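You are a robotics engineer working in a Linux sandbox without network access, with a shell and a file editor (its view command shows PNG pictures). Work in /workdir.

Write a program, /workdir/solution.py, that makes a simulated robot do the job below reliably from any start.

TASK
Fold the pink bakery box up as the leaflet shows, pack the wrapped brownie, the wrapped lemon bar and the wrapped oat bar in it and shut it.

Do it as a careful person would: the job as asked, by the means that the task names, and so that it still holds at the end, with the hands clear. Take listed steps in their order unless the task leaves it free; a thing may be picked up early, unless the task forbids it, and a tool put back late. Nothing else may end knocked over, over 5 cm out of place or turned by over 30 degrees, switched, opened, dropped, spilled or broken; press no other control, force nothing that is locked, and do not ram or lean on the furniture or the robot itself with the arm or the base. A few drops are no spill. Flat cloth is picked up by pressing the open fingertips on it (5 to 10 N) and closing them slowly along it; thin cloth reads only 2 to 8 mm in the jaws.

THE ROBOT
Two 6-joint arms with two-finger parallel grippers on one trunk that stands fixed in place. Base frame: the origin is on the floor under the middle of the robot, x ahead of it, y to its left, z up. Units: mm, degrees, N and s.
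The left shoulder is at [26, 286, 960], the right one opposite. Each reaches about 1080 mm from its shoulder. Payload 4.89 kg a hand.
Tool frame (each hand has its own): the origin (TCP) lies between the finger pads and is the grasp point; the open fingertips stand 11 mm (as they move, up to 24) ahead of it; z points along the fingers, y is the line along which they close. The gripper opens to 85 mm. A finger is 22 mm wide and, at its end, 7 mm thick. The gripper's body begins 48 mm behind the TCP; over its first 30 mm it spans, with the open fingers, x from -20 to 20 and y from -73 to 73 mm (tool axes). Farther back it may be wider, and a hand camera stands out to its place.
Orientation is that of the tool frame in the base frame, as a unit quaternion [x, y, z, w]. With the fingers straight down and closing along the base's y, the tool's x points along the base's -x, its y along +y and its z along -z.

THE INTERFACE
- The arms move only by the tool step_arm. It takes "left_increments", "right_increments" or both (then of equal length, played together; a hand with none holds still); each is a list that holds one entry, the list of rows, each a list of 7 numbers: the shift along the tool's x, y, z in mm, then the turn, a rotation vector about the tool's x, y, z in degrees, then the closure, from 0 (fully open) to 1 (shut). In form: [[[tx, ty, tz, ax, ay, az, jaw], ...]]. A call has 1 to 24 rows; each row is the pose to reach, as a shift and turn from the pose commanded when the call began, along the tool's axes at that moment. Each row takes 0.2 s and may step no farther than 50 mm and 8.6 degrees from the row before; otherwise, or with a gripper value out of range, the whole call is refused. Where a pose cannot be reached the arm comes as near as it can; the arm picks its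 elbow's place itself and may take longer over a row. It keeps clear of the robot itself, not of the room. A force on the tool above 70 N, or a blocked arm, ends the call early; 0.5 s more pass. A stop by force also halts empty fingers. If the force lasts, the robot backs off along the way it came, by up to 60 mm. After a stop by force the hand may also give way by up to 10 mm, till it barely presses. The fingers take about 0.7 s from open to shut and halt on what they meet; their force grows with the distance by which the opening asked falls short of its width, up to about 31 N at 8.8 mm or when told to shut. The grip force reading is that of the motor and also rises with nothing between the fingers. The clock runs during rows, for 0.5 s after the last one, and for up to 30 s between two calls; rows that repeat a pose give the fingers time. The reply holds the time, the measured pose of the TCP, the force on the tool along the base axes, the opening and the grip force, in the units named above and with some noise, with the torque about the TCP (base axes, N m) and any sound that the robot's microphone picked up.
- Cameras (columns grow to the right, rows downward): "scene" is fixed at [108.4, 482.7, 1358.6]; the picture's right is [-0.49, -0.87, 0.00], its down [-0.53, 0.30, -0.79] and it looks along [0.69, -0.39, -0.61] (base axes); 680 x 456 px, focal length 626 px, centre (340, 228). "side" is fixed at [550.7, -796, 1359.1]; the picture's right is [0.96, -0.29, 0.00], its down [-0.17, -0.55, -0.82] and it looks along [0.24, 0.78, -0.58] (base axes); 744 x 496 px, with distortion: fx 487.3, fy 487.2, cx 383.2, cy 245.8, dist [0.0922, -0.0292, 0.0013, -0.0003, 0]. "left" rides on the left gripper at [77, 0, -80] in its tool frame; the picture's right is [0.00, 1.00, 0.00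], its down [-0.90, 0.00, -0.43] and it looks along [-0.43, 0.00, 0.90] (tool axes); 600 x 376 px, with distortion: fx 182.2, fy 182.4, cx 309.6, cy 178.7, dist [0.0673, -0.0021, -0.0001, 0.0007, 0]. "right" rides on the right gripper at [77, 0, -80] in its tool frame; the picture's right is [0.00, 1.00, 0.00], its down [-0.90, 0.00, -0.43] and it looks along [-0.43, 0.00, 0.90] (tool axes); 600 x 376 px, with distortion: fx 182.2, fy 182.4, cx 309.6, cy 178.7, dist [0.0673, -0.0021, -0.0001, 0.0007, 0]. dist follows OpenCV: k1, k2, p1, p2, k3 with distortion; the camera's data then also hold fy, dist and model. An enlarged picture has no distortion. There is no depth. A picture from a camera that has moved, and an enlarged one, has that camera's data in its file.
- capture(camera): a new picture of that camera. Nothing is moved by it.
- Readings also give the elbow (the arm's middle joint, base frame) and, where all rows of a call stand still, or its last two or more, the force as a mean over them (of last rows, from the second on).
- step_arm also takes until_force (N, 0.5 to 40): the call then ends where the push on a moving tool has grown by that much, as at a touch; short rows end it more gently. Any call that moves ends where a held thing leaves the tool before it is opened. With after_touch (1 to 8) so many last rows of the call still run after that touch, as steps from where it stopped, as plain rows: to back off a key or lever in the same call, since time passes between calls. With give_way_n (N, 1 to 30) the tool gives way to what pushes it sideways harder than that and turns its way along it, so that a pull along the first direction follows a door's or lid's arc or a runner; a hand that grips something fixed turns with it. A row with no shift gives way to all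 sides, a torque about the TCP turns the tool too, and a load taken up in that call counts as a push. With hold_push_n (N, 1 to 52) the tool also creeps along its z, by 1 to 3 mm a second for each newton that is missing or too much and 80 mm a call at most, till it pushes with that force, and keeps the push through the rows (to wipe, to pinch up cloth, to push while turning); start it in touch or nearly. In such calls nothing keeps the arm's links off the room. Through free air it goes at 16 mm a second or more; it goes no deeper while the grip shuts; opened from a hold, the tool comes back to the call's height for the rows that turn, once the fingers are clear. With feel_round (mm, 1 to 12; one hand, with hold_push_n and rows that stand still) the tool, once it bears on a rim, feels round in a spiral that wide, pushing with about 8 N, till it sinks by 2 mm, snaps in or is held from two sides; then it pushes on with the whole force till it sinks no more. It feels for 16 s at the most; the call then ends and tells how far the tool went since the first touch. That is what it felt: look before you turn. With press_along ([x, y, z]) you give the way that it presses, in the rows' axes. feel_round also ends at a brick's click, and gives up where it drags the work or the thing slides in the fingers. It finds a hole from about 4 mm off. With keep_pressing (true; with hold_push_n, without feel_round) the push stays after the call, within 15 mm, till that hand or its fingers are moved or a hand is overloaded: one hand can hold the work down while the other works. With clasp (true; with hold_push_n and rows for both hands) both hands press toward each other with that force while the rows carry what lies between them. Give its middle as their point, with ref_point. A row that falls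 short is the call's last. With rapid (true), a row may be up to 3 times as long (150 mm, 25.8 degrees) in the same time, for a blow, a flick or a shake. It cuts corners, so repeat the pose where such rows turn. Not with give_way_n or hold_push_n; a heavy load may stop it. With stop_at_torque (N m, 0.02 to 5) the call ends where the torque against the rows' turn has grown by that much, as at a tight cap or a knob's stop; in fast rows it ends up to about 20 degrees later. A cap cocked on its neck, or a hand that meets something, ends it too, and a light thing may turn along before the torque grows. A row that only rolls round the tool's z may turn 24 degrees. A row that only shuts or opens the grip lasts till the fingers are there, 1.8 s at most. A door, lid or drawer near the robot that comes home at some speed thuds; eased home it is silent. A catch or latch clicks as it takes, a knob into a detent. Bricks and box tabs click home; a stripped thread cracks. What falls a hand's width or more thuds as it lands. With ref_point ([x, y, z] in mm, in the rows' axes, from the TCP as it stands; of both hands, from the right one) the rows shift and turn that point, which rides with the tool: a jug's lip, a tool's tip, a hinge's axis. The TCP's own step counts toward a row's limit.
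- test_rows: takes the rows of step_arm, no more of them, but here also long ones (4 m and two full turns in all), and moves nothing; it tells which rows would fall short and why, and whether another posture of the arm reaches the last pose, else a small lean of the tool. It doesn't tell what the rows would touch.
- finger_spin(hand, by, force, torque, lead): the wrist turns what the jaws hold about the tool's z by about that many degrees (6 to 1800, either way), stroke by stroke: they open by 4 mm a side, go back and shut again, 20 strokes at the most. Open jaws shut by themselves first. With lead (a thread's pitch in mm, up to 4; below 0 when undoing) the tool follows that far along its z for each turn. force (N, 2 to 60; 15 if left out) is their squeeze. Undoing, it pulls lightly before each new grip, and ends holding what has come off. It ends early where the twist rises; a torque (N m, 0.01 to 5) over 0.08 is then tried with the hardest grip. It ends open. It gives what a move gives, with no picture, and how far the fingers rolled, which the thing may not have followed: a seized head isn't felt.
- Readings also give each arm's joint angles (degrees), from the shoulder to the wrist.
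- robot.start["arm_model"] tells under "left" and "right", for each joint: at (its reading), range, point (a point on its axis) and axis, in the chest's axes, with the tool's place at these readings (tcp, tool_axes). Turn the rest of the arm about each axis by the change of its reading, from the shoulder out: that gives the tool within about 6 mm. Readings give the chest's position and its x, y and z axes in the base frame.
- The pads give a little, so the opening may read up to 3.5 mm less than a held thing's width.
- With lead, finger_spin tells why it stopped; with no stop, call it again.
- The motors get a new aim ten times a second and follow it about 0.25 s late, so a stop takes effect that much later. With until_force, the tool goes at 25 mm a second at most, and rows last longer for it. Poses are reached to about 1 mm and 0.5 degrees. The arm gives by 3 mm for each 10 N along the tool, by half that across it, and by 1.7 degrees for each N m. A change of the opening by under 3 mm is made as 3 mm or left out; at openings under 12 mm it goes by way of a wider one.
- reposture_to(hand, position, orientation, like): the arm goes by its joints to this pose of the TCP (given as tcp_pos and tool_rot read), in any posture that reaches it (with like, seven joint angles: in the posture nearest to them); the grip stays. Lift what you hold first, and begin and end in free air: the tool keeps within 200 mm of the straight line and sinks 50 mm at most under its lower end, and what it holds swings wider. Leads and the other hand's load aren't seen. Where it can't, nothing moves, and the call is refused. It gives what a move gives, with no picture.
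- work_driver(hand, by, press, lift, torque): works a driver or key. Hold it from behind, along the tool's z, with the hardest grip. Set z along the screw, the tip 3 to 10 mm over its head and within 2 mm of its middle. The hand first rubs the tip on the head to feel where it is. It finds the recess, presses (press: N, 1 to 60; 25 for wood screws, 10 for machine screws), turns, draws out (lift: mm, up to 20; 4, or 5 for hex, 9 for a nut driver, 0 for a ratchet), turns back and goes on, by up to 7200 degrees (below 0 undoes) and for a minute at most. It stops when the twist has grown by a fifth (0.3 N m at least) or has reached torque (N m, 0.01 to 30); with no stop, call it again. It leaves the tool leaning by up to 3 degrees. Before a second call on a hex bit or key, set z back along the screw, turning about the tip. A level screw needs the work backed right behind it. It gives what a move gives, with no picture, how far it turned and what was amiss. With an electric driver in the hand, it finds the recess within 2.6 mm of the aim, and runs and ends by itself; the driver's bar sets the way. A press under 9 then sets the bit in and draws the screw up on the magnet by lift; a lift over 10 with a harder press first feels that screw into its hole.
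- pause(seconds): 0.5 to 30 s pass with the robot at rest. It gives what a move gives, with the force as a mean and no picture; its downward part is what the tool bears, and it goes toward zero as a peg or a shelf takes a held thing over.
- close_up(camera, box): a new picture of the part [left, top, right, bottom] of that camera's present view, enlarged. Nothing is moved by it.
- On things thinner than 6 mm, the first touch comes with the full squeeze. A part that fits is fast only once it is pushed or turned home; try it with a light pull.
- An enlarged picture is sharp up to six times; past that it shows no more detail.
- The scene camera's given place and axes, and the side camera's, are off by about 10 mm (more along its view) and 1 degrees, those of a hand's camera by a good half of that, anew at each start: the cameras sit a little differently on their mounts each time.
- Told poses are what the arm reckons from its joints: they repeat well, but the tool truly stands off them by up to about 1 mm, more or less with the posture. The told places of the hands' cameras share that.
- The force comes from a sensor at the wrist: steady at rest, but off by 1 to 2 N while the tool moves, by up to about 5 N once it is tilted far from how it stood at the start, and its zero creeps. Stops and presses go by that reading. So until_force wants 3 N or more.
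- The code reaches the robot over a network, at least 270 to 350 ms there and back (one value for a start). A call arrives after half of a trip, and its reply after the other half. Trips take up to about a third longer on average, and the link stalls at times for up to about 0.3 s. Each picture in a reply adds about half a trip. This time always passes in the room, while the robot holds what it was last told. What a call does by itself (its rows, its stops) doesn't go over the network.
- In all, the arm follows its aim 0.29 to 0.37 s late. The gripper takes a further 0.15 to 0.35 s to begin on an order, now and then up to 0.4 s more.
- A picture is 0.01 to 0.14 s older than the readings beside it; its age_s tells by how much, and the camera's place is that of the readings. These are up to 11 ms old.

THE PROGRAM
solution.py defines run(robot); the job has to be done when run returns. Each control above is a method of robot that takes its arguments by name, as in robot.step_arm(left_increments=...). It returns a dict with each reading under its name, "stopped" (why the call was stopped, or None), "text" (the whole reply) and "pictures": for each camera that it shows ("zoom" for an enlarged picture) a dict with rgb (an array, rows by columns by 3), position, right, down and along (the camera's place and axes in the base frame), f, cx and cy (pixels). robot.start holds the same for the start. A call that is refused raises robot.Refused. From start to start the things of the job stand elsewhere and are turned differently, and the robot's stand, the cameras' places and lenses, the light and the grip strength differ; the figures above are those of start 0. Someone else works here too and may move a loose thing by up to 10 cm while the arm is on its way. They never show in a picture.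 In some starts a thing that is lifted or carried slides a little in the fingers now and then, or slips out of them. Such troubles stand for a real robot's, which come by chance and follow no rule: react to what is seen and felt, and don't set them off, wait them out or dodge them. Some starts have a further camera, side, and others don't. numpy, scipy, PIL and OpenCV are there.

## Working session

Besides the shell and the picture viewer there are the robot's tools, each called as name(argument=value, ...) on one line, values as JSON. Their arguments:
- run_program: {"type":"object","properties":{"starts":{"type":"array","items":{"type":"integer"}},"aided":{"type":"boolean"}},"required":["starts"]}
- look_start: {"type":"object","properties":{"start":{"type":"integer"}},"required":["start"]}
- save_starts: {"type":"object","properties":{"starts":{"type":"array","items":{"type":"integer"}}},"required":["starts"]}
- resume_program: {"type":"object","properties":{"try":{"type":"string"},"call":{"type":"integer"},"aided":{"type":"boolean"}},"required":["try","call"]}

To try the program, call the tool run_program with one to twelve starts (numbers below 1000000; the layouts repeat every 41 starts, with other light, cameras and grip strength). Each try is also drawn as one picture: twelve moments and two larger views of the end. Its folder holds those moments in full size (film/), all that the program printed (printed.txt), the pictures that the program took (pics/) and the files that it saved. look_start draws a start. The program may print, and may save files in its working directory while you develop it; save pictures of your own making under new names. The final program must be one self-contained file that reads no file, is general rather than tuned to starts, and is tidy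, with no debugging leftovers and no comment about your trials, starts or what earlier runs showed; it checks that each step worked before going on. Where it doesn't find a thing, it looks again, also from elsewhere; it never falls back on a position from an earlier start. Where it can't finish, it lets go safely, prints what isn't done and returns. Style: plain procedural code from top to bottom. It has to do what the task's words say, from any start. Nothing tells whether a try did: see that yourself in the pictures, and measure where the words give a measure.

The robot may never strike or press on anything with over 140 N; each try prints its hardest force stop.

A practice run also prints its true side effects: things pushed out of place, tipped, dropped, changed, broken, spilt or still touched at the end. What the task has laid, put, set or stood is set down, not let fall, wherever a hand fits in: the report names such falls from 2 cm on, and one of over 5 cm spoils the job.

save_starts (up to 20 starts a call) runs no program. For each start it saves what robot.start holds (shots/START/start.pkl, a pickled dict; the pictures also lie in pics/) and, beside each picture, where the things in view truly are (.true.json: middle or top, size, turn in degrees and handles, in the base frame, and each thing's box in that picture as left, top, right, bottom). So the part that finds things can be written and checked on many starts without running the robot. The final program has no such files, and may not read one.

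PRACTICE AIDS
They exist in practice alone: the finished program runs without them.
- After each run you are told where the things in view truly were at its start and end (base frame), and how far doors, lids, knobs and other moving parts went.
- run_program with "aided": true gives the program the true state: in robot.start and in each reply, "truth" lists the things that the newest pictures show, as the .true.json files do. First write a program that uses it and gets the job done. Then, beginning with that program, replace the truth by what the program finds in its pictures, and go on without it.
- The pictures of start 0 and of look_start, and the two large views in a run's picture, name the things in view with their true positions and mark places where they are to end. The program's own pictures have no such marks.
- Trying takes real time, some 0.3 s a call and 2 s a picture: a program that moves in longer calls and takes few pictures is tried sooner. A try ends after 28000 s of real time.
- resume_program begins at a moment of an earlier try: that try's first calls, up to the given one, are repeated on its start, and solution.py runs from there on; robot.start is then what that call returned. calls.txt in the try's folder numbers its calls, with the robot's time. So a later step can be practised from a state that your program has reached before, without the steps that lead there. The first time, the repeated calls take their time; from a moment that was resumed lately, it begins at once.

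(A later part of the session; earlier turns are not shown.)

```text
truly, at the start (base frame, mm): pink bakery box middle [779.0, -126.0, 741.0], turned 17.0 degrees; wrapped brownie middle [710.0, -490.0, 749.0], turned -121.0 degrees; pink bakery box inside top [778.0, -124.0, 743.0], turned 17.0 degrees; wrapped lemon bar middle [963.0, -353.0, 749.0], turned -37.0 degrees; wrapped oat bar middle [694.0, 325.0, 749.0], turned -61.0 degrees; pink bakery box lid flap middle [682.0, 184.0, 741.0], turned to 0.0 degrees (shut 90.0, open 0.0); pink bakery box lid middle [713.0, 85.0, 741.0], turned to 0.0 degrees (shut 90.0, open 0.0); pink bakery box right lid wing middle [815.0, 120.0, 741.0], turned to 0.0 degrees (shut 90.0, open 0.0); pink bakery box left lid wing middle [609.0, 57.0, 741.0], turned to 0.0 degrees (shut 90.0, open 0.0); pink bakery box back wall middle [745.0, -18.0, 741.0], turned to -0.0 degrees (shut 90.0, open 0.0); pink bakery box left front ear middle [699.0, -269.0, 741.0], turned to -0.0 degrees (shut 90.0, open 0.0); pink bakery box right back ear middle [858.0, 16.0, 741.0], turned to 0.0 degrees (shut 90.0, open 0.0); pink bakery box left side middle [666.0, -161.0, 741.0], turned to 0.0 degrees (shut 90.0, open 0.0); pink bakery box left back ear middle [632.0, -54.0, 741.0], turned to 0.0 degrees (shut 90.0, open 0.0); pink bakery box wall top middle [821.0, -263.0, 741.0], turned to -0.0 degrees (shut 90.0, open 0.0); pink bakery box right side middle [891.0, -91.0, 741.0], turned to 0.0 degrees (shut 90.0, open 0.0)
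truly, at the end (base frame, mm): pink bakery box middle [707.0, -109.0, 741.0], turned 0.0 degrees; wrapped brownie middle [767.0, -107.0, 752.0], turned -91.0 degrees; pink bakery box inside top [707.0, -107.0, 743.0], turned 0.0 degrees; wrapped lemon bar middle [654.0, -110.0, 752.0], turned 91.0 degrees; wrapped oat bar middle [710.0, -109.0, 752.0], turned -89.0 degrees; pink bakery box lid middle [707.0, -102.0, 792.0], turned to 94.0 degrees (shut 90.0, open 0.0); pink bakery box back wall middle [707.0, -21.0, 768.0], turned to 87.7 degrees (shut 90.0, open 0.0); pink bakery box right back ear middle [770.0, -26.0, 768.0], turned to 89.5 degrees (shut 90.0, open 0.0); pink bakery box wall top middle [708.0, -193.0, 794.0], turned to 93.1 degrees (shut 90.0, open 0.0); pink bakery box right side middle [799.0, -109.0, 768.0], turned to 89.7 degrees (shut 90.0, open 0.0); pink bakery box left back ear middle [645.0, -26.0, 768.0], turned to 89.5 degrees (shut 90.0, open 0.0); pink bakery box left lid wing middle [622.0, -105.0, 771.0], turned to 93.9 degrees (shut 90.0, open 0.0); pink bakery box left side middle [616.0, -109.0, 768.0], turned to 89.7 degrees (shut 90.0, open 0.0); pink bakery box lid flap middle [708.0, -184.0, 767.0], turned to 85.7 degrees (shut 90.0, open 0.0); pink bakery box inner wall middle [708.0, -189.0, 768.0], turned to 86.1 degrees (shut 90.0, open 0.0); pink bakery box front wall middle [708.0, -196.0, 768.0], turned to 89.5 degrees (shut 90.0, open 0.0)
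truly, parts that move: pink bakery box lid flap turns from 90 (shut) to 0 (open) degrees: 0 at the start, 0 to 103.3 on the way, 85.7 at the end; pink bakery box lid turns from 90 (shut) to 0 (open) degrees: 0 at the start, -0.9 to 94 on the way, 94 at the end; pink bakery box right lid wing turns from 90 (shut) to 0 (open) degrees: 0 at the start, 0 to 159.2 on the way, 94.4 at the end; pink bakery box left lid wing turns from 90 (shut) to 0 (open) degrees: 0 at the start, 0 to 158.1 on the way, 93.9 at the end; pink bakery box back wall turns from 90 (shut) to 0 (open) degrees: -0 at the start, -1.1 to 90.5 on the way, 87.7 at the end; pink bakery box left front ear turns from 90 (shut) to 0 (open) degrees: -0 at the start, -27.9 to 145.7 on the way, 89.6 at the end; pink bakery box right back ear turns from 90 (shut) to 0 (open) degrees: 0 at the start, -21.5 to 144.8 on the way, 89.5 at the end; pink bakery box left side turns from 90 (shut) to 0 (open) degrees: 0 at the start, 0 to 146.8 on the way, 89.7 at the end
a bar slipped out of the fingers.
The box is folded, packed and shut.

start 218: the program ran to its end; ended at 990 s after 357 calls; force stops 0; side effects: none; picture: runs/050_start218/film.png
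truly, at the start (base frame, mm): pink bakery box middle [699.0, 151.0, 741.0], turned -165.0 degrees; wrapped brownie middle [757.0, -249.0, 749.0], turned 22.0 degrees; pink bakery box inside top [700.0, 150.0, 743.0], turned -165.0 degrees; wrapped lemon bar middle [814.0, -401.0, 749.0], turned -65.0 degrees; wrapped oat bar middle [605.0, 435.0, 749.0], turned -115.0 degrees; pink bakery box right front ear middle [556.0, 229.0, 741.0], turned to -0.0 degrees (shut 90.0, open 0.0); pink bakery box right lid wing middle [655.0, -94.0, 741.0], turned to 0.0 degrees (shut 90.0, open 0.0); pink bakery box lid flap middle [785.0, -162.0, 741.0], turned to 0.0 degrees (shut 90.0, open 0.0); pink bakery box right side middle [585.0, 120.0, 741.0], turned to 0.0 degrees (shut 90.0, open 0.0); pink bakery box front wall middle [669.0, 261.0, 741.0], turned to -0.0 degrees (shut 90.0, open 0.0); pink bakery box lid middle [757.0, -62.0, 741.0], turned to 0.0 degrees (shut 90.0, open 0.0); pink bakery box wall top middle [662.0, 290.0, 741.0], turned to -0.0 degrees (shut 90.0, open 0.0); pink bakery box inner wall middle [654.0, 318.0, 741.0], turned to -0.0 degrees (shut 90.0, open 0.0); pink bakery box right back ear middle [615.0, 12.0, 741.0], turned to 0.0 degrees (shut 90.0, open 0.0); pink bakery box left lid wing middle [862.0, -37.0, 741.0], turned to 0.0 degrees (shut 90.0, open 0.0); pink bakery box back wall middle [729.0, 42.0, 741.0], turned to -0.0 degrees (shut 90.0, open 0.0)
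truly, at the end (base frame, mm): pink bakery box middle [712.0, 104.0, 741.0], turned 179.0 degrees; wrapped brownie middle [771.0, 99.0, 752.0], turned 89.0 degrees; pink bakery box inside top [712.0, 102.0, 743.0], turned 179.0 degrees; wrapped lemon bar middle [715.0, 101.0, 752.0], turned 89.0 degrees; wrapped oat bar middle [658.0, 104.0, 752.0], turned 88.0 degrees; pink bakery box lid middle [712.0, 97.0, 792.0], turned to 94.1 degrees (shut 90.0, open 0.0); pink bakery box back wall middle [711.0, 16.0, 768.0], turned to 87.7 degrees (shut 90.0, open 0.0); pink bakery box left back ear middle [773.0, 19.0, 768.0], turned to 89.5 degrees (shut 90.0, open 0.0); pink bakery box left lid wing middle [797.0, 98.0, 771.0], turned to 95.1 degrees (shut 90.0, open 0.0); pink bakery box wall top middle [713.0, 187.0, 794.0], turned to 93.3 degrees (shut 90.0, open 0.0); pink bakery box left side middle [804.0, 103.0, 768.0], turned to 89.7 degrees (shut 90.0, open 0.0); pink bakery box right back ear middle [649.0, 21.0, 768.0], turned to 89.5 degrees (shut 90.0, open 0.0); pink bakery box right lid wing middle [627.0, 100.0, 771.0], turned to 94.0 degrees (shut 90.0, open 0.0); pink bakery box right side middle [621.0, 105.0, 768.0], turned to 89.7 degrees (shut 90.0, open 0.0); pink bakery box lid flap middle [713.0, 179.0, 767.0], turned to 85.6 degrees (shut 90.0, open 0.0); pink bakery box inner wall middle [713.0, 183.0, 768.0], turned to 85.9 degrees (shut 90.0, open 0.0)
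truly, parts that move: pink bakery box right front ear turns from 90 (shut) to 0 (open) degrees: -0 at the start, -30.7 to 145.1 on the way, 89.6 at the end; pink bakery box right lid wing turns from 90 (shut) to 0 (open) degrees: 0 at the start, 0 to 158.9 on the way, 94 at the end; pink bakery box lid flap turns from 90 (shut) to 0 (open) degrees: 0 at the start, 0 to 101.3 on the way, 85.6 at the end; pink bakery box right side turns from 90 (shut) to 0 (open) degrees: 0 at the start, 0 to 147.5 on the way, 89.7 at the end; pink bakery box front wall turns from 90 (shut) to 0 (open) degrees: -0 at the start, -0.1 to 90.9 on the way, 89.5 at the end; pink bakery box lid turns from 90 (shut) to 0 (open) degrees: 0 at the start, -1 to 94.1 on the way, 94.1 at the end; pink bakery box wall top turns from 90 (shut) to 0 (open) degrees: -0 at the start, -0 to 95.1 on the way, 93.3 at the end; pink bakery box inner wall turns from 90 (shut) to 0 (open) degrees: -0 at the start, -0 to 109.7 on the way, 85.9 at the end
The box is folded, packed and shut.

start 219: the program ran to its end; ended at 949 s after 353 calls; force stops 0; side effects: none; picture: runs/050_start219/film.png
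truly, at the start (base frame, mm): pink bakery box middle [758.0, -124.0, 741.0], turned 4.0 degrees; wrapped brownie middle [796.0, -482.0, 749.0], turned -5.0 degrees; pink bakery box inside top [758.0, -122.0, 743.0], turned 4.0 degrees; wrapped lemon bar middle [932.0, -378.0, 749.0], turned 97.0 degrees; wrapped oat bar middle [790.0, 288.0, 749.0], turned 134.0 degrees; pink bakery box left lid wing middle [633.0, 92.0, 741.0], turned to 0.0 degrees (shut 90.0, open 0.0); pink bakery box left back ear middle [632.0, -21.0, 741.0], turned to 0.0 degrees (shut 90.0, open 0.0); pink bakery box left front ear middle [649.0, -245.0, 741.0], turned to -0.0 degrees (shut 90.0, open 0.0); pink bakery box lid middle [741.0, 97.0, 741.0], turned to 0.0 degrees (shut 90.0, open 0.0); pink bakery box lid flap middle [733.0, 200.0, 741.0], turned to 0.0 degrees (shut 90.0, open 0.0); pink bakery box back wall middle [749.0, -11.0, 741.0], turned to -0.0 degrees (shut 90.0, open 0.0); pink bakery box left side middle [640.0, -133.0, 741.0], turned to 0.0 degrees (shut 90.0, open 0.0); pink bakery box inner wall middle [772.0, -296.0, 741.0], turned to -0.0 degrees (shut 90.0, open 0.0); pink bakery box wall top middle [769.0, -267.0, 741.0], turned to -0.0 degrees (shut 90.0, open 0.0); pink bakery box front wall middle [767.0, -237.0, 741.0], turned to -0.0 degrees (shut 90.0, open 0.0); pink bakery box right lid wing middle [848.0, 108.0, 741.0], turned to 0.0 degrees (shut 90.0, open 0.0)
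truly, at the end (base frame, mm): pink bakery box middle [702.0, -109.0, 741.0], turned -1.0 degrees; wrapped brownie middle [758.0, -108.0, 752.0], turned 88.0 degrees; pink bakery box inside top [702.0, -107.0, 743.0], turned -1.0 degrees; wrapped lemon bar middle [645.0, -108.0, 752.0], turned -90.0 degrees; wrapped oat bar middle [701.0, -110.0, 752.0], turned 89.0 degrees; pink bakery box lid middle [703.0, -102.0, 791.0], turned to 94.4 degrees (shut 90.0, open 0.0); pink bakery box back wall middle [703.0, -22.0, 768.0], turned to 87.9 degrees (shut 90.0, open 0.0); pink bakery box right back ear middle [766.0, -26.0, 768.0], turned to 89.5 degrees (shut 90.0, open 0.0); pink bakery box right lid wing middle [787.0, -106.0, 771.0], turned to 95.8 degrees (shut 90.0, open 0.0); pink bakery box wall top middle [702.0, -193.0, 794.0], turned to 92.8 degrees (shut 90.0, open 0.0); pink bakery box right side middle [794.0, -110.0, 768.0], turned to 89.6 degrees (shut 90.0, open 0.0); pink bakery box left back ear middle [641.0, -25.0, 768.0], turned to 89.5 degrees (shut 90.0, open 0.0); pink bakery box left lid wing middle [617.0, -104.0, 770.0], turned to 94.3 degrees (shut 90.0, open 0.0); pink bakery box left side middle [611.0, -108.0, 768.0], turned to 89.7 degrees (shut 90.0, open 0.0); pink bakery box lid flap middle [702.0, -184.0, 766.0], turned to 85.4 degrees (shut 90.0, open 0.0); pink bakery box inner wall middle [702.0, -189.0, 768.0], turned to 86.5 degrees (shut 90.0, open 0.0)
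truly, parts that move: pink bakery box left lid wing turns from 90 (shut) to 0 (open) degrees: 0 at the start, 0 to 158.3 on the way, 94.3 at the end; pink bakery box left back ear turns from 90 (shut) to 0 (open) degrees: 0 at the start, -27.9 to 146.2 on the way, 89.5 at the end; pink bakery box left front ear turns from 90 (shut) to 0 (open) degrees: -0 at the start, -27.9 to 145.6 on the way, 89.6 at the end; pink bakery box lid turns from 90 (shut) to 0 (open) degrees: 0 at the start, -0.8 to 94.4 on the way, 94.4 at the end; pink bakery box lid flap turns from 90 (shut) to 0 (open) degrees: 0 at the start, 0 to 101.6 on the way, 85.4 at the end; pink bakery box back wall turns from 90 (shut) to 0 (open) degrees: -0 at the start, -0.7 to 90.5 on the way, 87.9 at the end; pink bakery box left side turns from 90 (shut) to 0 (open) degrees: 0 at the start, 0 to 146.5 on the way, 89.7 at the end; pink bakery box inner wall turns from 90 (shut) to 0 (open) degrees: -0 at the start, -0 to 121 on the way, 86.5 at the end
The box is folded, packed and shut.

start 220: the program ran to its end; ended at 1052 s after 368 calls; force stops 0; side effects: none; picture: runs/050_start220/film.png
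truly, at the start (base frame, mm): pink bakery box middle [755.0, -74.0, 741.0], turned 16.0 degrees; wrapped brownie middle [596.0, -274.0, 749.0], turned 97.0 degrees; pink bakery box inside top [754.0, -73.0, 743.0], turned 16.0 degrees; wrapped lemon bar middle [862.0, -400.0, 749.0], turned -5.0 degrees; wrapped oat bar middle [658.0, 455.0, 749.0], turned -129.0 degrees; pink bakery box lid flap middle [666.0, 238.0, 741.0], turned to 0.0 degrees (shut 90.0, open 0.0); pink bakery box lid middle [694.0, 138.0, 741.0], turned to 0.0 degrees (shut 90.0, open 0.0); pink bakery box left lid wing middle [590.0, 112.0, 741.0], turned to 0.0 degrees (shut 90.0, open 0.0); pink bakery box left front ear middle [672.0, -215.0, 741.0], turned to -0.0 degrees (shut 90.0, open 0.0); pink bakery box right lid wing middle [797.0, 171.0, 741.0], turned to 0.0 degrees (shut 90.0, open 0.0); pink bakery box back wall middle [724.0, 35.0, 741.0], turned to -0.0 degrees (shut 90.0, open 0.0); pink bakery box left back ear middle [610.0, 2.0, 741.0], turned to 0.0 degrees (shut 90.0, open 0.0); pink bakery box left side middle [641.0, -107.0, 741.0], turned to 0.0 degrees (shut 90.0, open 0.0); pink bakery box inner wall middle [802.0, -240.0, 741.0], turned to -0.0 degrees (shut 90.0, open 0.0); pink bakery box wall top middle [794.0, -212.0, 741.0], turned to -0.0 degrees (shut 90.0, open 0.0); pink bakery box front wall middle [786.0, -183.0, 741.0], turned to -0.0 degrees (shut 90.0, open 0.0)
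truly, at the end (base frame, mm): pink bakery box middle [708.0, -108.0, 741.0], turned -1.0 degrees; wrapped brownie middle [653.0, -107.0, 752.0], turned -91.0 degrees; pink bakery box inside top [708.0, -107.0, 743.0], turned -1.0 degrees; wrapped lemon bar middle [766.0, -108.0, 752.0], turned 88.0 degrees; wrapped oat bar middle [709.0, -110.0, 752.0], turned 89.0 degrees; pink bakery box lid middle [708.0, -101.0, 791.0], turned to 94.5 degrees (shut 90.0, open 0.0); pink bakery box back wall middle [709.0, -21.0, 768.0], turned to 87.8 degrees (shut 90.0, open 0.0); pink bakery box right back ear middle [771.0, -26.0, 768.0], turned to 89.5 degrees (shut 90.0, open 0.0); pink bakery box right lid wing middle [793.0, -105.0, 771.0], turned to 94.9 degrees (shut 90.0, open 0.0); pink bakery box wall top middle [707.0, -192.0, 794.0], turned to 93.6 degrees (shut 90.0, open 0.0); pink bakery box right side middle [800.0, -110.0, 768.0], turned to 89.7 degrees (shut 90.0, open 0.0); pink bakery box left back ear middle [647.0, -24.0, 768.0], turned to 89.5 degrees (shut 90.0, open 0.0); pink bakery box left lid wing middle [623.0, -103.0, 771.0], turned to 94.7 degrees (shut 90.0, open 0.0); pink bakery box left side middle [616.0, -107.0, 768.0], turned to 89.8 degrees (shut 90.0, open 0.0); pink bakery box lid flap middle [707.0, -183.0, 766.0], turned to 85.2 degrees (shut 90.0, open 0.0); pink bakery box inner wall middle [707.0, -188.0, 768.0], turned to 85.6 degrees (shut 90.0, open 0.0)
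truly, parts that move: pink bakery box lid flap turns from 90 (shut) to 0 (open) degrees: 0 at the start, 0 to 101 on the way, 85.2 at the end; pink bakery box lid turns from 90 (shut) to 0 (open) degrees: 0 at the start, -1 to 94.5 on the way, 94.5 at the end; pink bakery box left lid wing turns from 90 (shut) to 0 (open) degrees: 0 at the start, 0 to 160.1 on the way, 94.7 at the end; pink bakery box left front ear turns from 90 (shut) to 0 (open) degrees: -0 at the start, -27.9 to 146.7 on the way, 89.6 at the end; pink bakery box right lid wing turns from 90 (shut) to 0 (open) degrees: 0 at the start, 0 to 160.5 on the way, 94.9 at the end; pink bakery box back wall turns from 90 (shut) to 0 (open) degrees: -0 at the start, -0.8 to 90.5 on the way, 87.8 at the end; pink bakery box left back ear turns from 90 (shut) to 0 (open) degrees: 0 at the start, -27.9 to 146.9 on the way, 89.5 at the end; pink bakery box left side turns from 90 (shut) to 0 (open) degrees: 0 at the start, 0 to 146.2 on the way, 89.8 at the end
The box is folded, packed and shut.

start 221: the program ran to its end; ended at 905 s after 329 calls; force stops 0; side effects: none; picture: runs/050_start221/film.png
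truly, at the start (base frame, mm): pink bakery box middle [782.0, -12.0, 741.0], turned -29.0 degrees; wrapped brownie middle [706.0, -427.0, 749.0], turned -84.0 degrees; pink bakery box inside top [783.0, -10.0, 743.0], turned -29.0 degrees; wrapped lemon bar middle [842.0, -437.0, 749.0], turned -72.0 degrees; wrapped oat bar middle [673.0, 353.0, 749.0], turned 29.0 degrees; pink bakery box left side middle [679.0, 46.0, 741.0], turned to 0.0 degrees (shut 90.0, open 0.0); pink bakery box inner wall middle [698.0, -162.0, 741.0], turned to -0.0 degrees (shut 90.0, open 0.0); pink bakery box left front ear middle [624.0, -52.0, 741.0], turned to -0.0 degrees (shut 90.0, open 0.0); pink bakery box left back ear middle [735.0, 144.0, 741.0], turned to 0.0 degrees (shut 90.0, open 0.0); pink bakery box wall top middle [712.0, -136.0, 741.0], turned to -0.0 degrees (shut 90.0, open 0.0); pink bakery box front wall middle [727.0, -110.0, 741.0], turned to -0.0 degrees (shut 90.0, open 0.0); pink bakery box right front ear middle [830.0, -168.0, 741.0], turned to -0.0 degrees (shut 90.0, open 0.0); pink bakery box left lid wing middle [799.0, 237.0, 741.0], turned to 0.0 degrees (shut 90.0, open 0.0); pink bakery box back wall middle [838.0, 87.0, 741.0], turned to -0.0 degrees (shut 90.0, open 0.0)
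truly, at the end (base frame, mm): pink bakery box middle [706.0, -90.0, 741.0], turned -3.0 degrees; wrapped brownie middle [651.0, -88.0, 752.0], turned 88.0 degrees; pink bakery box inside top [706.0, -89.0, 743.0], turned -3.0 degrees; wrapped lemon bar middle [764.0, -92.0, 752.0], turned 87.0 degrees; wrapped oat bar middle [707.0, -94.0, 752.0], turned -92.0 degrees; pink bakery box lid middle [707.0, -83.0, 791.0], turned to 94.5 degrees (shut 90.0, open 0.0); pink bakery box back wall middle [711.0, -3.0, 768.0], turned to 87.8 degrees (shut 90.0, open 0.0); pink bakery box right back ear middle [773.0, -10.0, 768.0], turned to 89.5 degrees (shut 90.0, open 0.0); pink bakery box right lid wing middle [792.0, -90.0, 771.0], turned to 94.0 degrees (shut 90.0, open 0.0); pink bakery box wall top middle [702.0, -174.0, 794.0], turned to 92.6 degrees (shut 90.0, open 0.0); pink bakery box right side middle [798.0, -95.0, 768.0], turned to 89.7 degrees (shut 90.0, open 0.0); pink bakery box left back ear middle [648.0, -4.0, 768.0], turned to 89.5 degrees (shut 90.0, open 0.0); pink bakery box left lid wing middle [621.0, -82.0, 771.0], turned to 93.5 degrees (shut 90.0, open 0.0); pink bakery box left side middle [615.0, -86.0, 768.0], turned to 89.7 degrees (shut 90.0, open 0.0); pink bakery box lid flap middle [703.0, -165.0, 766.0], turned to 85.3 degrees (shut 90.0, open 0.0); pink bakery box inner wall middle [702.0, -170.0, 768.0], turned to 86.6 degrees (shut 90.0, open 0.0)
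truly, parts that move: pink bakery box left side turns from 90 (shut) to 0 (open) degrees: 0 at the start, 0 to 146.7 on the way, 89.7 at the end; pink bakery box inner wall turns from 90 (shut) to 0 (open) degrees: -0 at the start, -0 to 121.2 on the way, 86.6 at the end; pink bakery box left front ear turns from 90 (shut) to 0 (open) degrees: -0 at the start, -27.9 to 144.2 on the way, 89.6 at the end; pink bakery box left back ear turns from 90 (shut) to 0 (open) degrees: 0 at the start, -27.9 to 145.6 on the way, 89.5 at the end; pink bakery box wall top turns from 90 (shut) to 0 (open) degrees: -0 at the start, -0.1 to 95.1 on the way, 92.6 at the end; pink bakery box front wall turns from 90 (shut) to 0 (open) degrees: -0 at the start, -0.1 to 90.9 on the way, 89.5 at the end; pink bakery box right front ear turns from 90 (shut) to 0 (open) degrees: -0 at the start, -26 to 145.3 on the way, 89.6 at the end; pink bakery box left lid wing turns from 90 (shut) to 0 (open) degrees: 0 at the start, 0 to 158.4 on the way, 93.5 at the end
The box is folded, packed and shut.

start 222: the program ran to its end; ended at 977 s after 363 calls; force stops 0; side effects: none; picture: runs/050_start222/film.png
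truly, at the start (base frame, mm): pink bakery box middle [789.0, -154.0, 741.0], turned -20.0 degrees; wrapped brownie middle [739.0, -523.0, 749.0], turned -2.0 degrees; pink bakery box inside top [790.0, -152.0, 743.0], turned -20.0 degrees; wrapped lemon bar middle [939.0, -396.0, 749.0], turned -82.0 degrees; wrapped oat bar middle [774.0, 294.0, 749.0], turned 85.0 degrees; pink bakery box left back ear middle [718.0, -7.0, 741.0], turned to 0.0 degrees (shut 90.0, open 0.0); pink bakery box left side middle [679.0, -113.0, 741.0], turned to 0.0 degrees (shut 90.0, open 0.0); pink bakery box left lid wing middle [767.0, 94.0, 741.0], turned to 0.0 degrees (shut 90.0, open 0.0); pink bakery box left front ear middle [640.0, -218.0, 741.0], turned to -0.0 degrees (shut 90.0, open 0.0); pink bakery box inner wall middle [729.0, -316.0, 741.0], turned to -0.0 degrees (shut 90.0, open 0.0); pink bakery box wall top middle [740.0, -288.0, 741.0], turned to -0.0 degrees (shut 90.0, open 0.0); pink bakery box back wall middle [829.0, -48.0, 741.0], turned to -0.0 degrees (shut 90.0, open 0.0); pink bakery box front wall middle [750.0, -260.0, 741.0], turned to -0.0 degrees (shut 90.0, open 0.0); pink bakery box lid middle [867.0, 54.0, 741.0], turned to 0.0 degrees (shut 90.0, open 0.0)
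truly, at the end (base frame, mm): pink bakery box middle [708.0, -107.0, 741.0], turned -2.0 degrees; wrapped brownie middle [765.0, -108.0, 752.0], turned 88.0 degrees; pink bakery box inside top [708.0, -105.0, 743.0], turned -2.0 degrees; wrapped lemon bar middle [653.0, -103.0, 752.0], turned 88.0 degrees; wrapped oat bar middle [709.0, -109.0, 752.0], turned -92.0 degrees; pink bakery box lid middle [709.0, -100.0, 791.0], turned to 94.5 degrees (shut 90.0, open 0.0); pink bakery box back wall middle [712.0, -19.0, 768.0], turned to 87.8 degrees (shut 90.0, open 0.0); pink bakery box right back ear middle [774.0, -26.0, 768.0], turned to 89.5 degrees (shut 90.0, open 0.0); pink bakery box right lid wing middle [794.0, -106.0, 770.0], turned to 94.6 degrees (shut 90.0, open 0.0); pink bakery box right side middle [800.0, -110.0, 768.0], turned to 89.7 degrees (shut 90.0, open 0.0); pink bakery box wall top middle [705.0, -190.0, 794.0], turned to 92.4 degrees (shut 90.0, open 0.0); pink bakery box left back ear middle [649.0, -21.0, 768.0], turned to 89.5 degrees (shut 90.0, open 0.0); pink bakery box left lid wing middle [623.0, -99.0, 770.0], turned to 94.1 degrees (shut 90.0, open 0.0); pink bakery box left side middle [617.0, -104.0, 768.0], turned to 89.7 degrees (shut 90.0, open 0.0); pink bakery box lid flap middle [706.0, -182.0, 766.0], turned to 85.2 degrees (shut 90.0, open 0.0); pink bakery box inner wall middle [705.0, -187.0, 768.0], turned to 86.9 degrees (shut 90.0, open 0.0)
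truly, parts that move: pink bakery box left back ear turns from 90 (shut) to 0 (open) degrees: 0 at the start, -26.5 to 147.7 on the way, 89.5 at the end; pink bakery box left side turns from 90 (shut) to 0 (open) degrees: 0 at the start, 0 to 145.7 on the way, 89.7 at the end; pink bakery box left lid wing turns from 90 (shut) to 0 (open) degrees: 0 at the start, 0 to 158.5 on the way, 94.1 at the end; pink bakery box left front ear turns from 90 (shut) to 0 (open) degrees: -0 at the start, -26.6 to 146.9 on the way, 89.6 at the end; pink bakery box inner wall turns from 90 (shut) to 0 (open) degrees: -0 at the start, -0.5 to 120.8 on the way, 86.9 at the end; pink bakery box wall top turns from 90 (shut) to 0 (open) degrees: -0 at the start, -0 to 93.6 on the way, 92.4 at the end; pink bakery box back wall turns from 90 (shut) to 0 (open) degrees: -0 at the start, -1.4 to 90.5 on the way, 87.8 at the end; pink bakery box front wall turns from 90 (shut) to 0 (open) degrees: -0 at the start, -0.1 to 90.9 on the way, 89.5 at the end
The box is folded, packed and shut.

start 223: the program ran to its end; ended at 963 s after 341 calls; force stops 0; side effects: none; picture: runs/050_start223/film.png
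truly, at the start (base frame, mm): pink bakery box middle [777.0, -112.0, 741.0], turned 29.0 degrees; wrapped brownie middle [678.0, -402.0, 749.0], turned -92.0 degrees; pink bakery box inside top [776.0, -111.0, 743.0], turned 29.0 degrees; wrapped lemon bar middle [822.0, -378.0, 749.0], turned -136.0 degrees; wrapped oat bar middle [711.0, 349.0, 749.0], turned -128.0 degrees; pink bakery box left front ear middle [730.0, -269.0, 741.0], turned to -0.0 degrees (shut 90.0, open 0.0); pink bakery box left side middle [674.0, -171.0, 741.0], turned to 0.0 degrees (shut 90.0, open 0.0); pink bakery box left lid wing middle [573.0, 30.0, 741.0], turned to 0.0 degrees (shut 90.0, open 0.0); pink bakery box lid flap middle [617.0, 170.0, 741.0], turned to 0.0 degrees (shut 90.0, open 0.0); pink bakery box lid middle [668.0, 80.0, 741.0], turned to 0.0 degrees (shut 90.0, open 0.0); pink bakery box wall top middle [848.0, -237.0, 741.0], turned to -0.0 degrees (shut 90.0, open 0.0); pink bakery box inner wall middle [862.0, -263.0, 741.0], turned to -0.0 degrees (shut 90.0, open 0.0); pink bakery box front wall middle [833.0, -211.0, 741.0], turned to -0.0 degrees (shut 90.0, open 0.0); pink bakery box left back ear middle [619.0, -73.0, 741.0], turned to 0.0 degrees (shut 90.0, open 0.0); pink bakery box back wall middle [721.0, -14.0, 741.0], turned to -0.0 degrees (shut 90.0, open 0.0); pink bakery box right lid wing middle [760.0, 136.0, 741.0], turned to 0.0 degrees (shut 90.0, open 0.0)
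truly, at the end (base frame, mm): pink bakery box middle [715.0, -113.0, 741.0], turned 2.0 degrees; wrapped brownie middle [774.0, -111.0, 752.0], turned -89.0 degrees; pink bakery box inside top [715.0, -111.0, 743.0], turned 2.0 degrees; wrapped lemon bar middle [661.0, -115.0, 752.0], turned -87.0 degrees; wrapped oat bar middle [717.0, -117.0, 752.0], turned 92.0 degrees; pink bakery box lid middle [715.0, -106.0, 792.0], turned to 93.8 degrees (shut 90.0, open 0.0); pink bakery box back wall middle [712.0, -26.0, 768.0], turned to 87.7 degrees (shut 90.0, open 0.0); pink bakery box right back ear middle [774.0, -27.0, 768.0], turned to 89.5 degrees (shut 90.0, open 0.0); pink bakery box right lid wing middle [801.0, -106.0, 772.0], turned to 91.8 degrees (shut 90.0, open 0.0); pink bakery box wall top middle [718.0, -197.0, 794.0], turned to 93.0 degrees (shut 90.0, open 0.0); pink bakery box right side middle [807.0, -110.0, 768.0], turned to 89.6 degrees (shut 90.0, open 0.0); pink bakery box left back ear middle [650.0, -32.0, 768.0], turned to 89.5 degrees (shut 90.0, open 0.0); pink bakery box left lid wing middle [630.0, -112.0, 772.0], turned to 94.4 degrees (shut 90.0, open 0.0); pink bakery box left side middle [624.0, -117.0, 768.0], turned to 89.6 degrees (shut 90.0, open 0.0); pink bakery box lid flap middle [718.0, -188.0, 768.0], turned to 86.0 degrees (shut 90.0, open 0.0); pink bakery box inner wall middle [718.0, -193.0, 768.0], turned to 86.3 degrees (shut 90.0, open 0.0)
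truly, parts that move: pink bakery box left front ear turns from 90 (shut) to 0 (open) degrees: -0 at the start, -28.9 to 145.4 on the way, 89.6 at the end; pink bakery box left side turns from 90 (shut) to 0 (open) degrees: 0 at the start, 0 to 147.1 on the way, 89.6 at the end; pink bakery box left lid wing turns from 90 (shut) to 0 (open) degrees: 0 at the start, 0 to 158.6 on the way, 94.4 at the end; pink bakery box lid flap turns from 90 (shut) to 0 (open) degrees: 0 at the start, 0 to 103.5 on the way, 86 at the end; pink bakery box lid turns from 90 (shut) to 0 (open) degrees: 0 at the start, -1 to 93.8 on the way, 93.8 at the end; pink bakery box wall top turns from 90 (shut) to 0 (open) degrees: -0 at the start, -0 to 95.1 on the way, 93 at the end; pink bakery box inner wall turns from 90 (shut) to 0 (open) degrees: -0 at the start, -0 to 119.6 on the way, 86.3 at the end; pink bakery box front wall turns from 90 (shut) to 0 (open) degrees: -0 at the start, -0 to 90.7 on the way, 89.5 at the end
The box is folded, packed and shut.
```

```bash
cd /workdir; cat > /tmp/ends.py <<'EOF'
import glob,sys
from PIL import Image, ImageDraw
D=sorted(sum((glob.glob(f'runs/{r}_start*') for r in sys.argv[1:]),[]))
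W=Image.new('RGB',(8*180,(len(D)+3)//4*160))
for i,d in enumerate(D):
    fs=sorted(glob.glob(d+'/pics/*.png'))
    n=[int(f.split('/')[-1][:3]) for f in fs]
    last=fs[-1]; before=[f for f,k in zip(fs,n) if k<n[-1]-15][-1]
    for j,f in enumerate((before,last)):
        im=Image.open(f).convert('RGB').crop((190,10,440,232)).resize((180,160),Image.LANCZOS)
        ImageDraw.Draw(im).text((3,3),d[-3:],fill=(255,255,0))
        W.paste(im,((i%4*2+j)*180,i//4*160))
W.save('/tmp/ends.png')
EOF
python3 /tmp/ends.py 050; grep -il 'thud' runs/049_*/calls.txt runs/050_*/calls.txt; head -c 400 runs/050_start217/calls.txt
```

```text
1 2.4 s step_arm
2 2.7 s capture
3 3.1 s capture
4 7.7 s step_arm
5 8.0 s capture
6 11.5 s step_arm
7 11.8 s capture
8 15.3 s step_arm
9 15.6 s capture
10 22.4 s step_arm
11 22.7 s capture
12 27.1 s step_arm
13 27.4 s capture
14 30.9 s step_arm
15 31.2 s capture
16 40.8 s step_arm
17 43.0 s step_arm
18 43.2 s capture
19 45.9 s step_arm
20 46.2 s capture
21 48.6 s step_arm
22 51.0 s step_arm
23 52.
```

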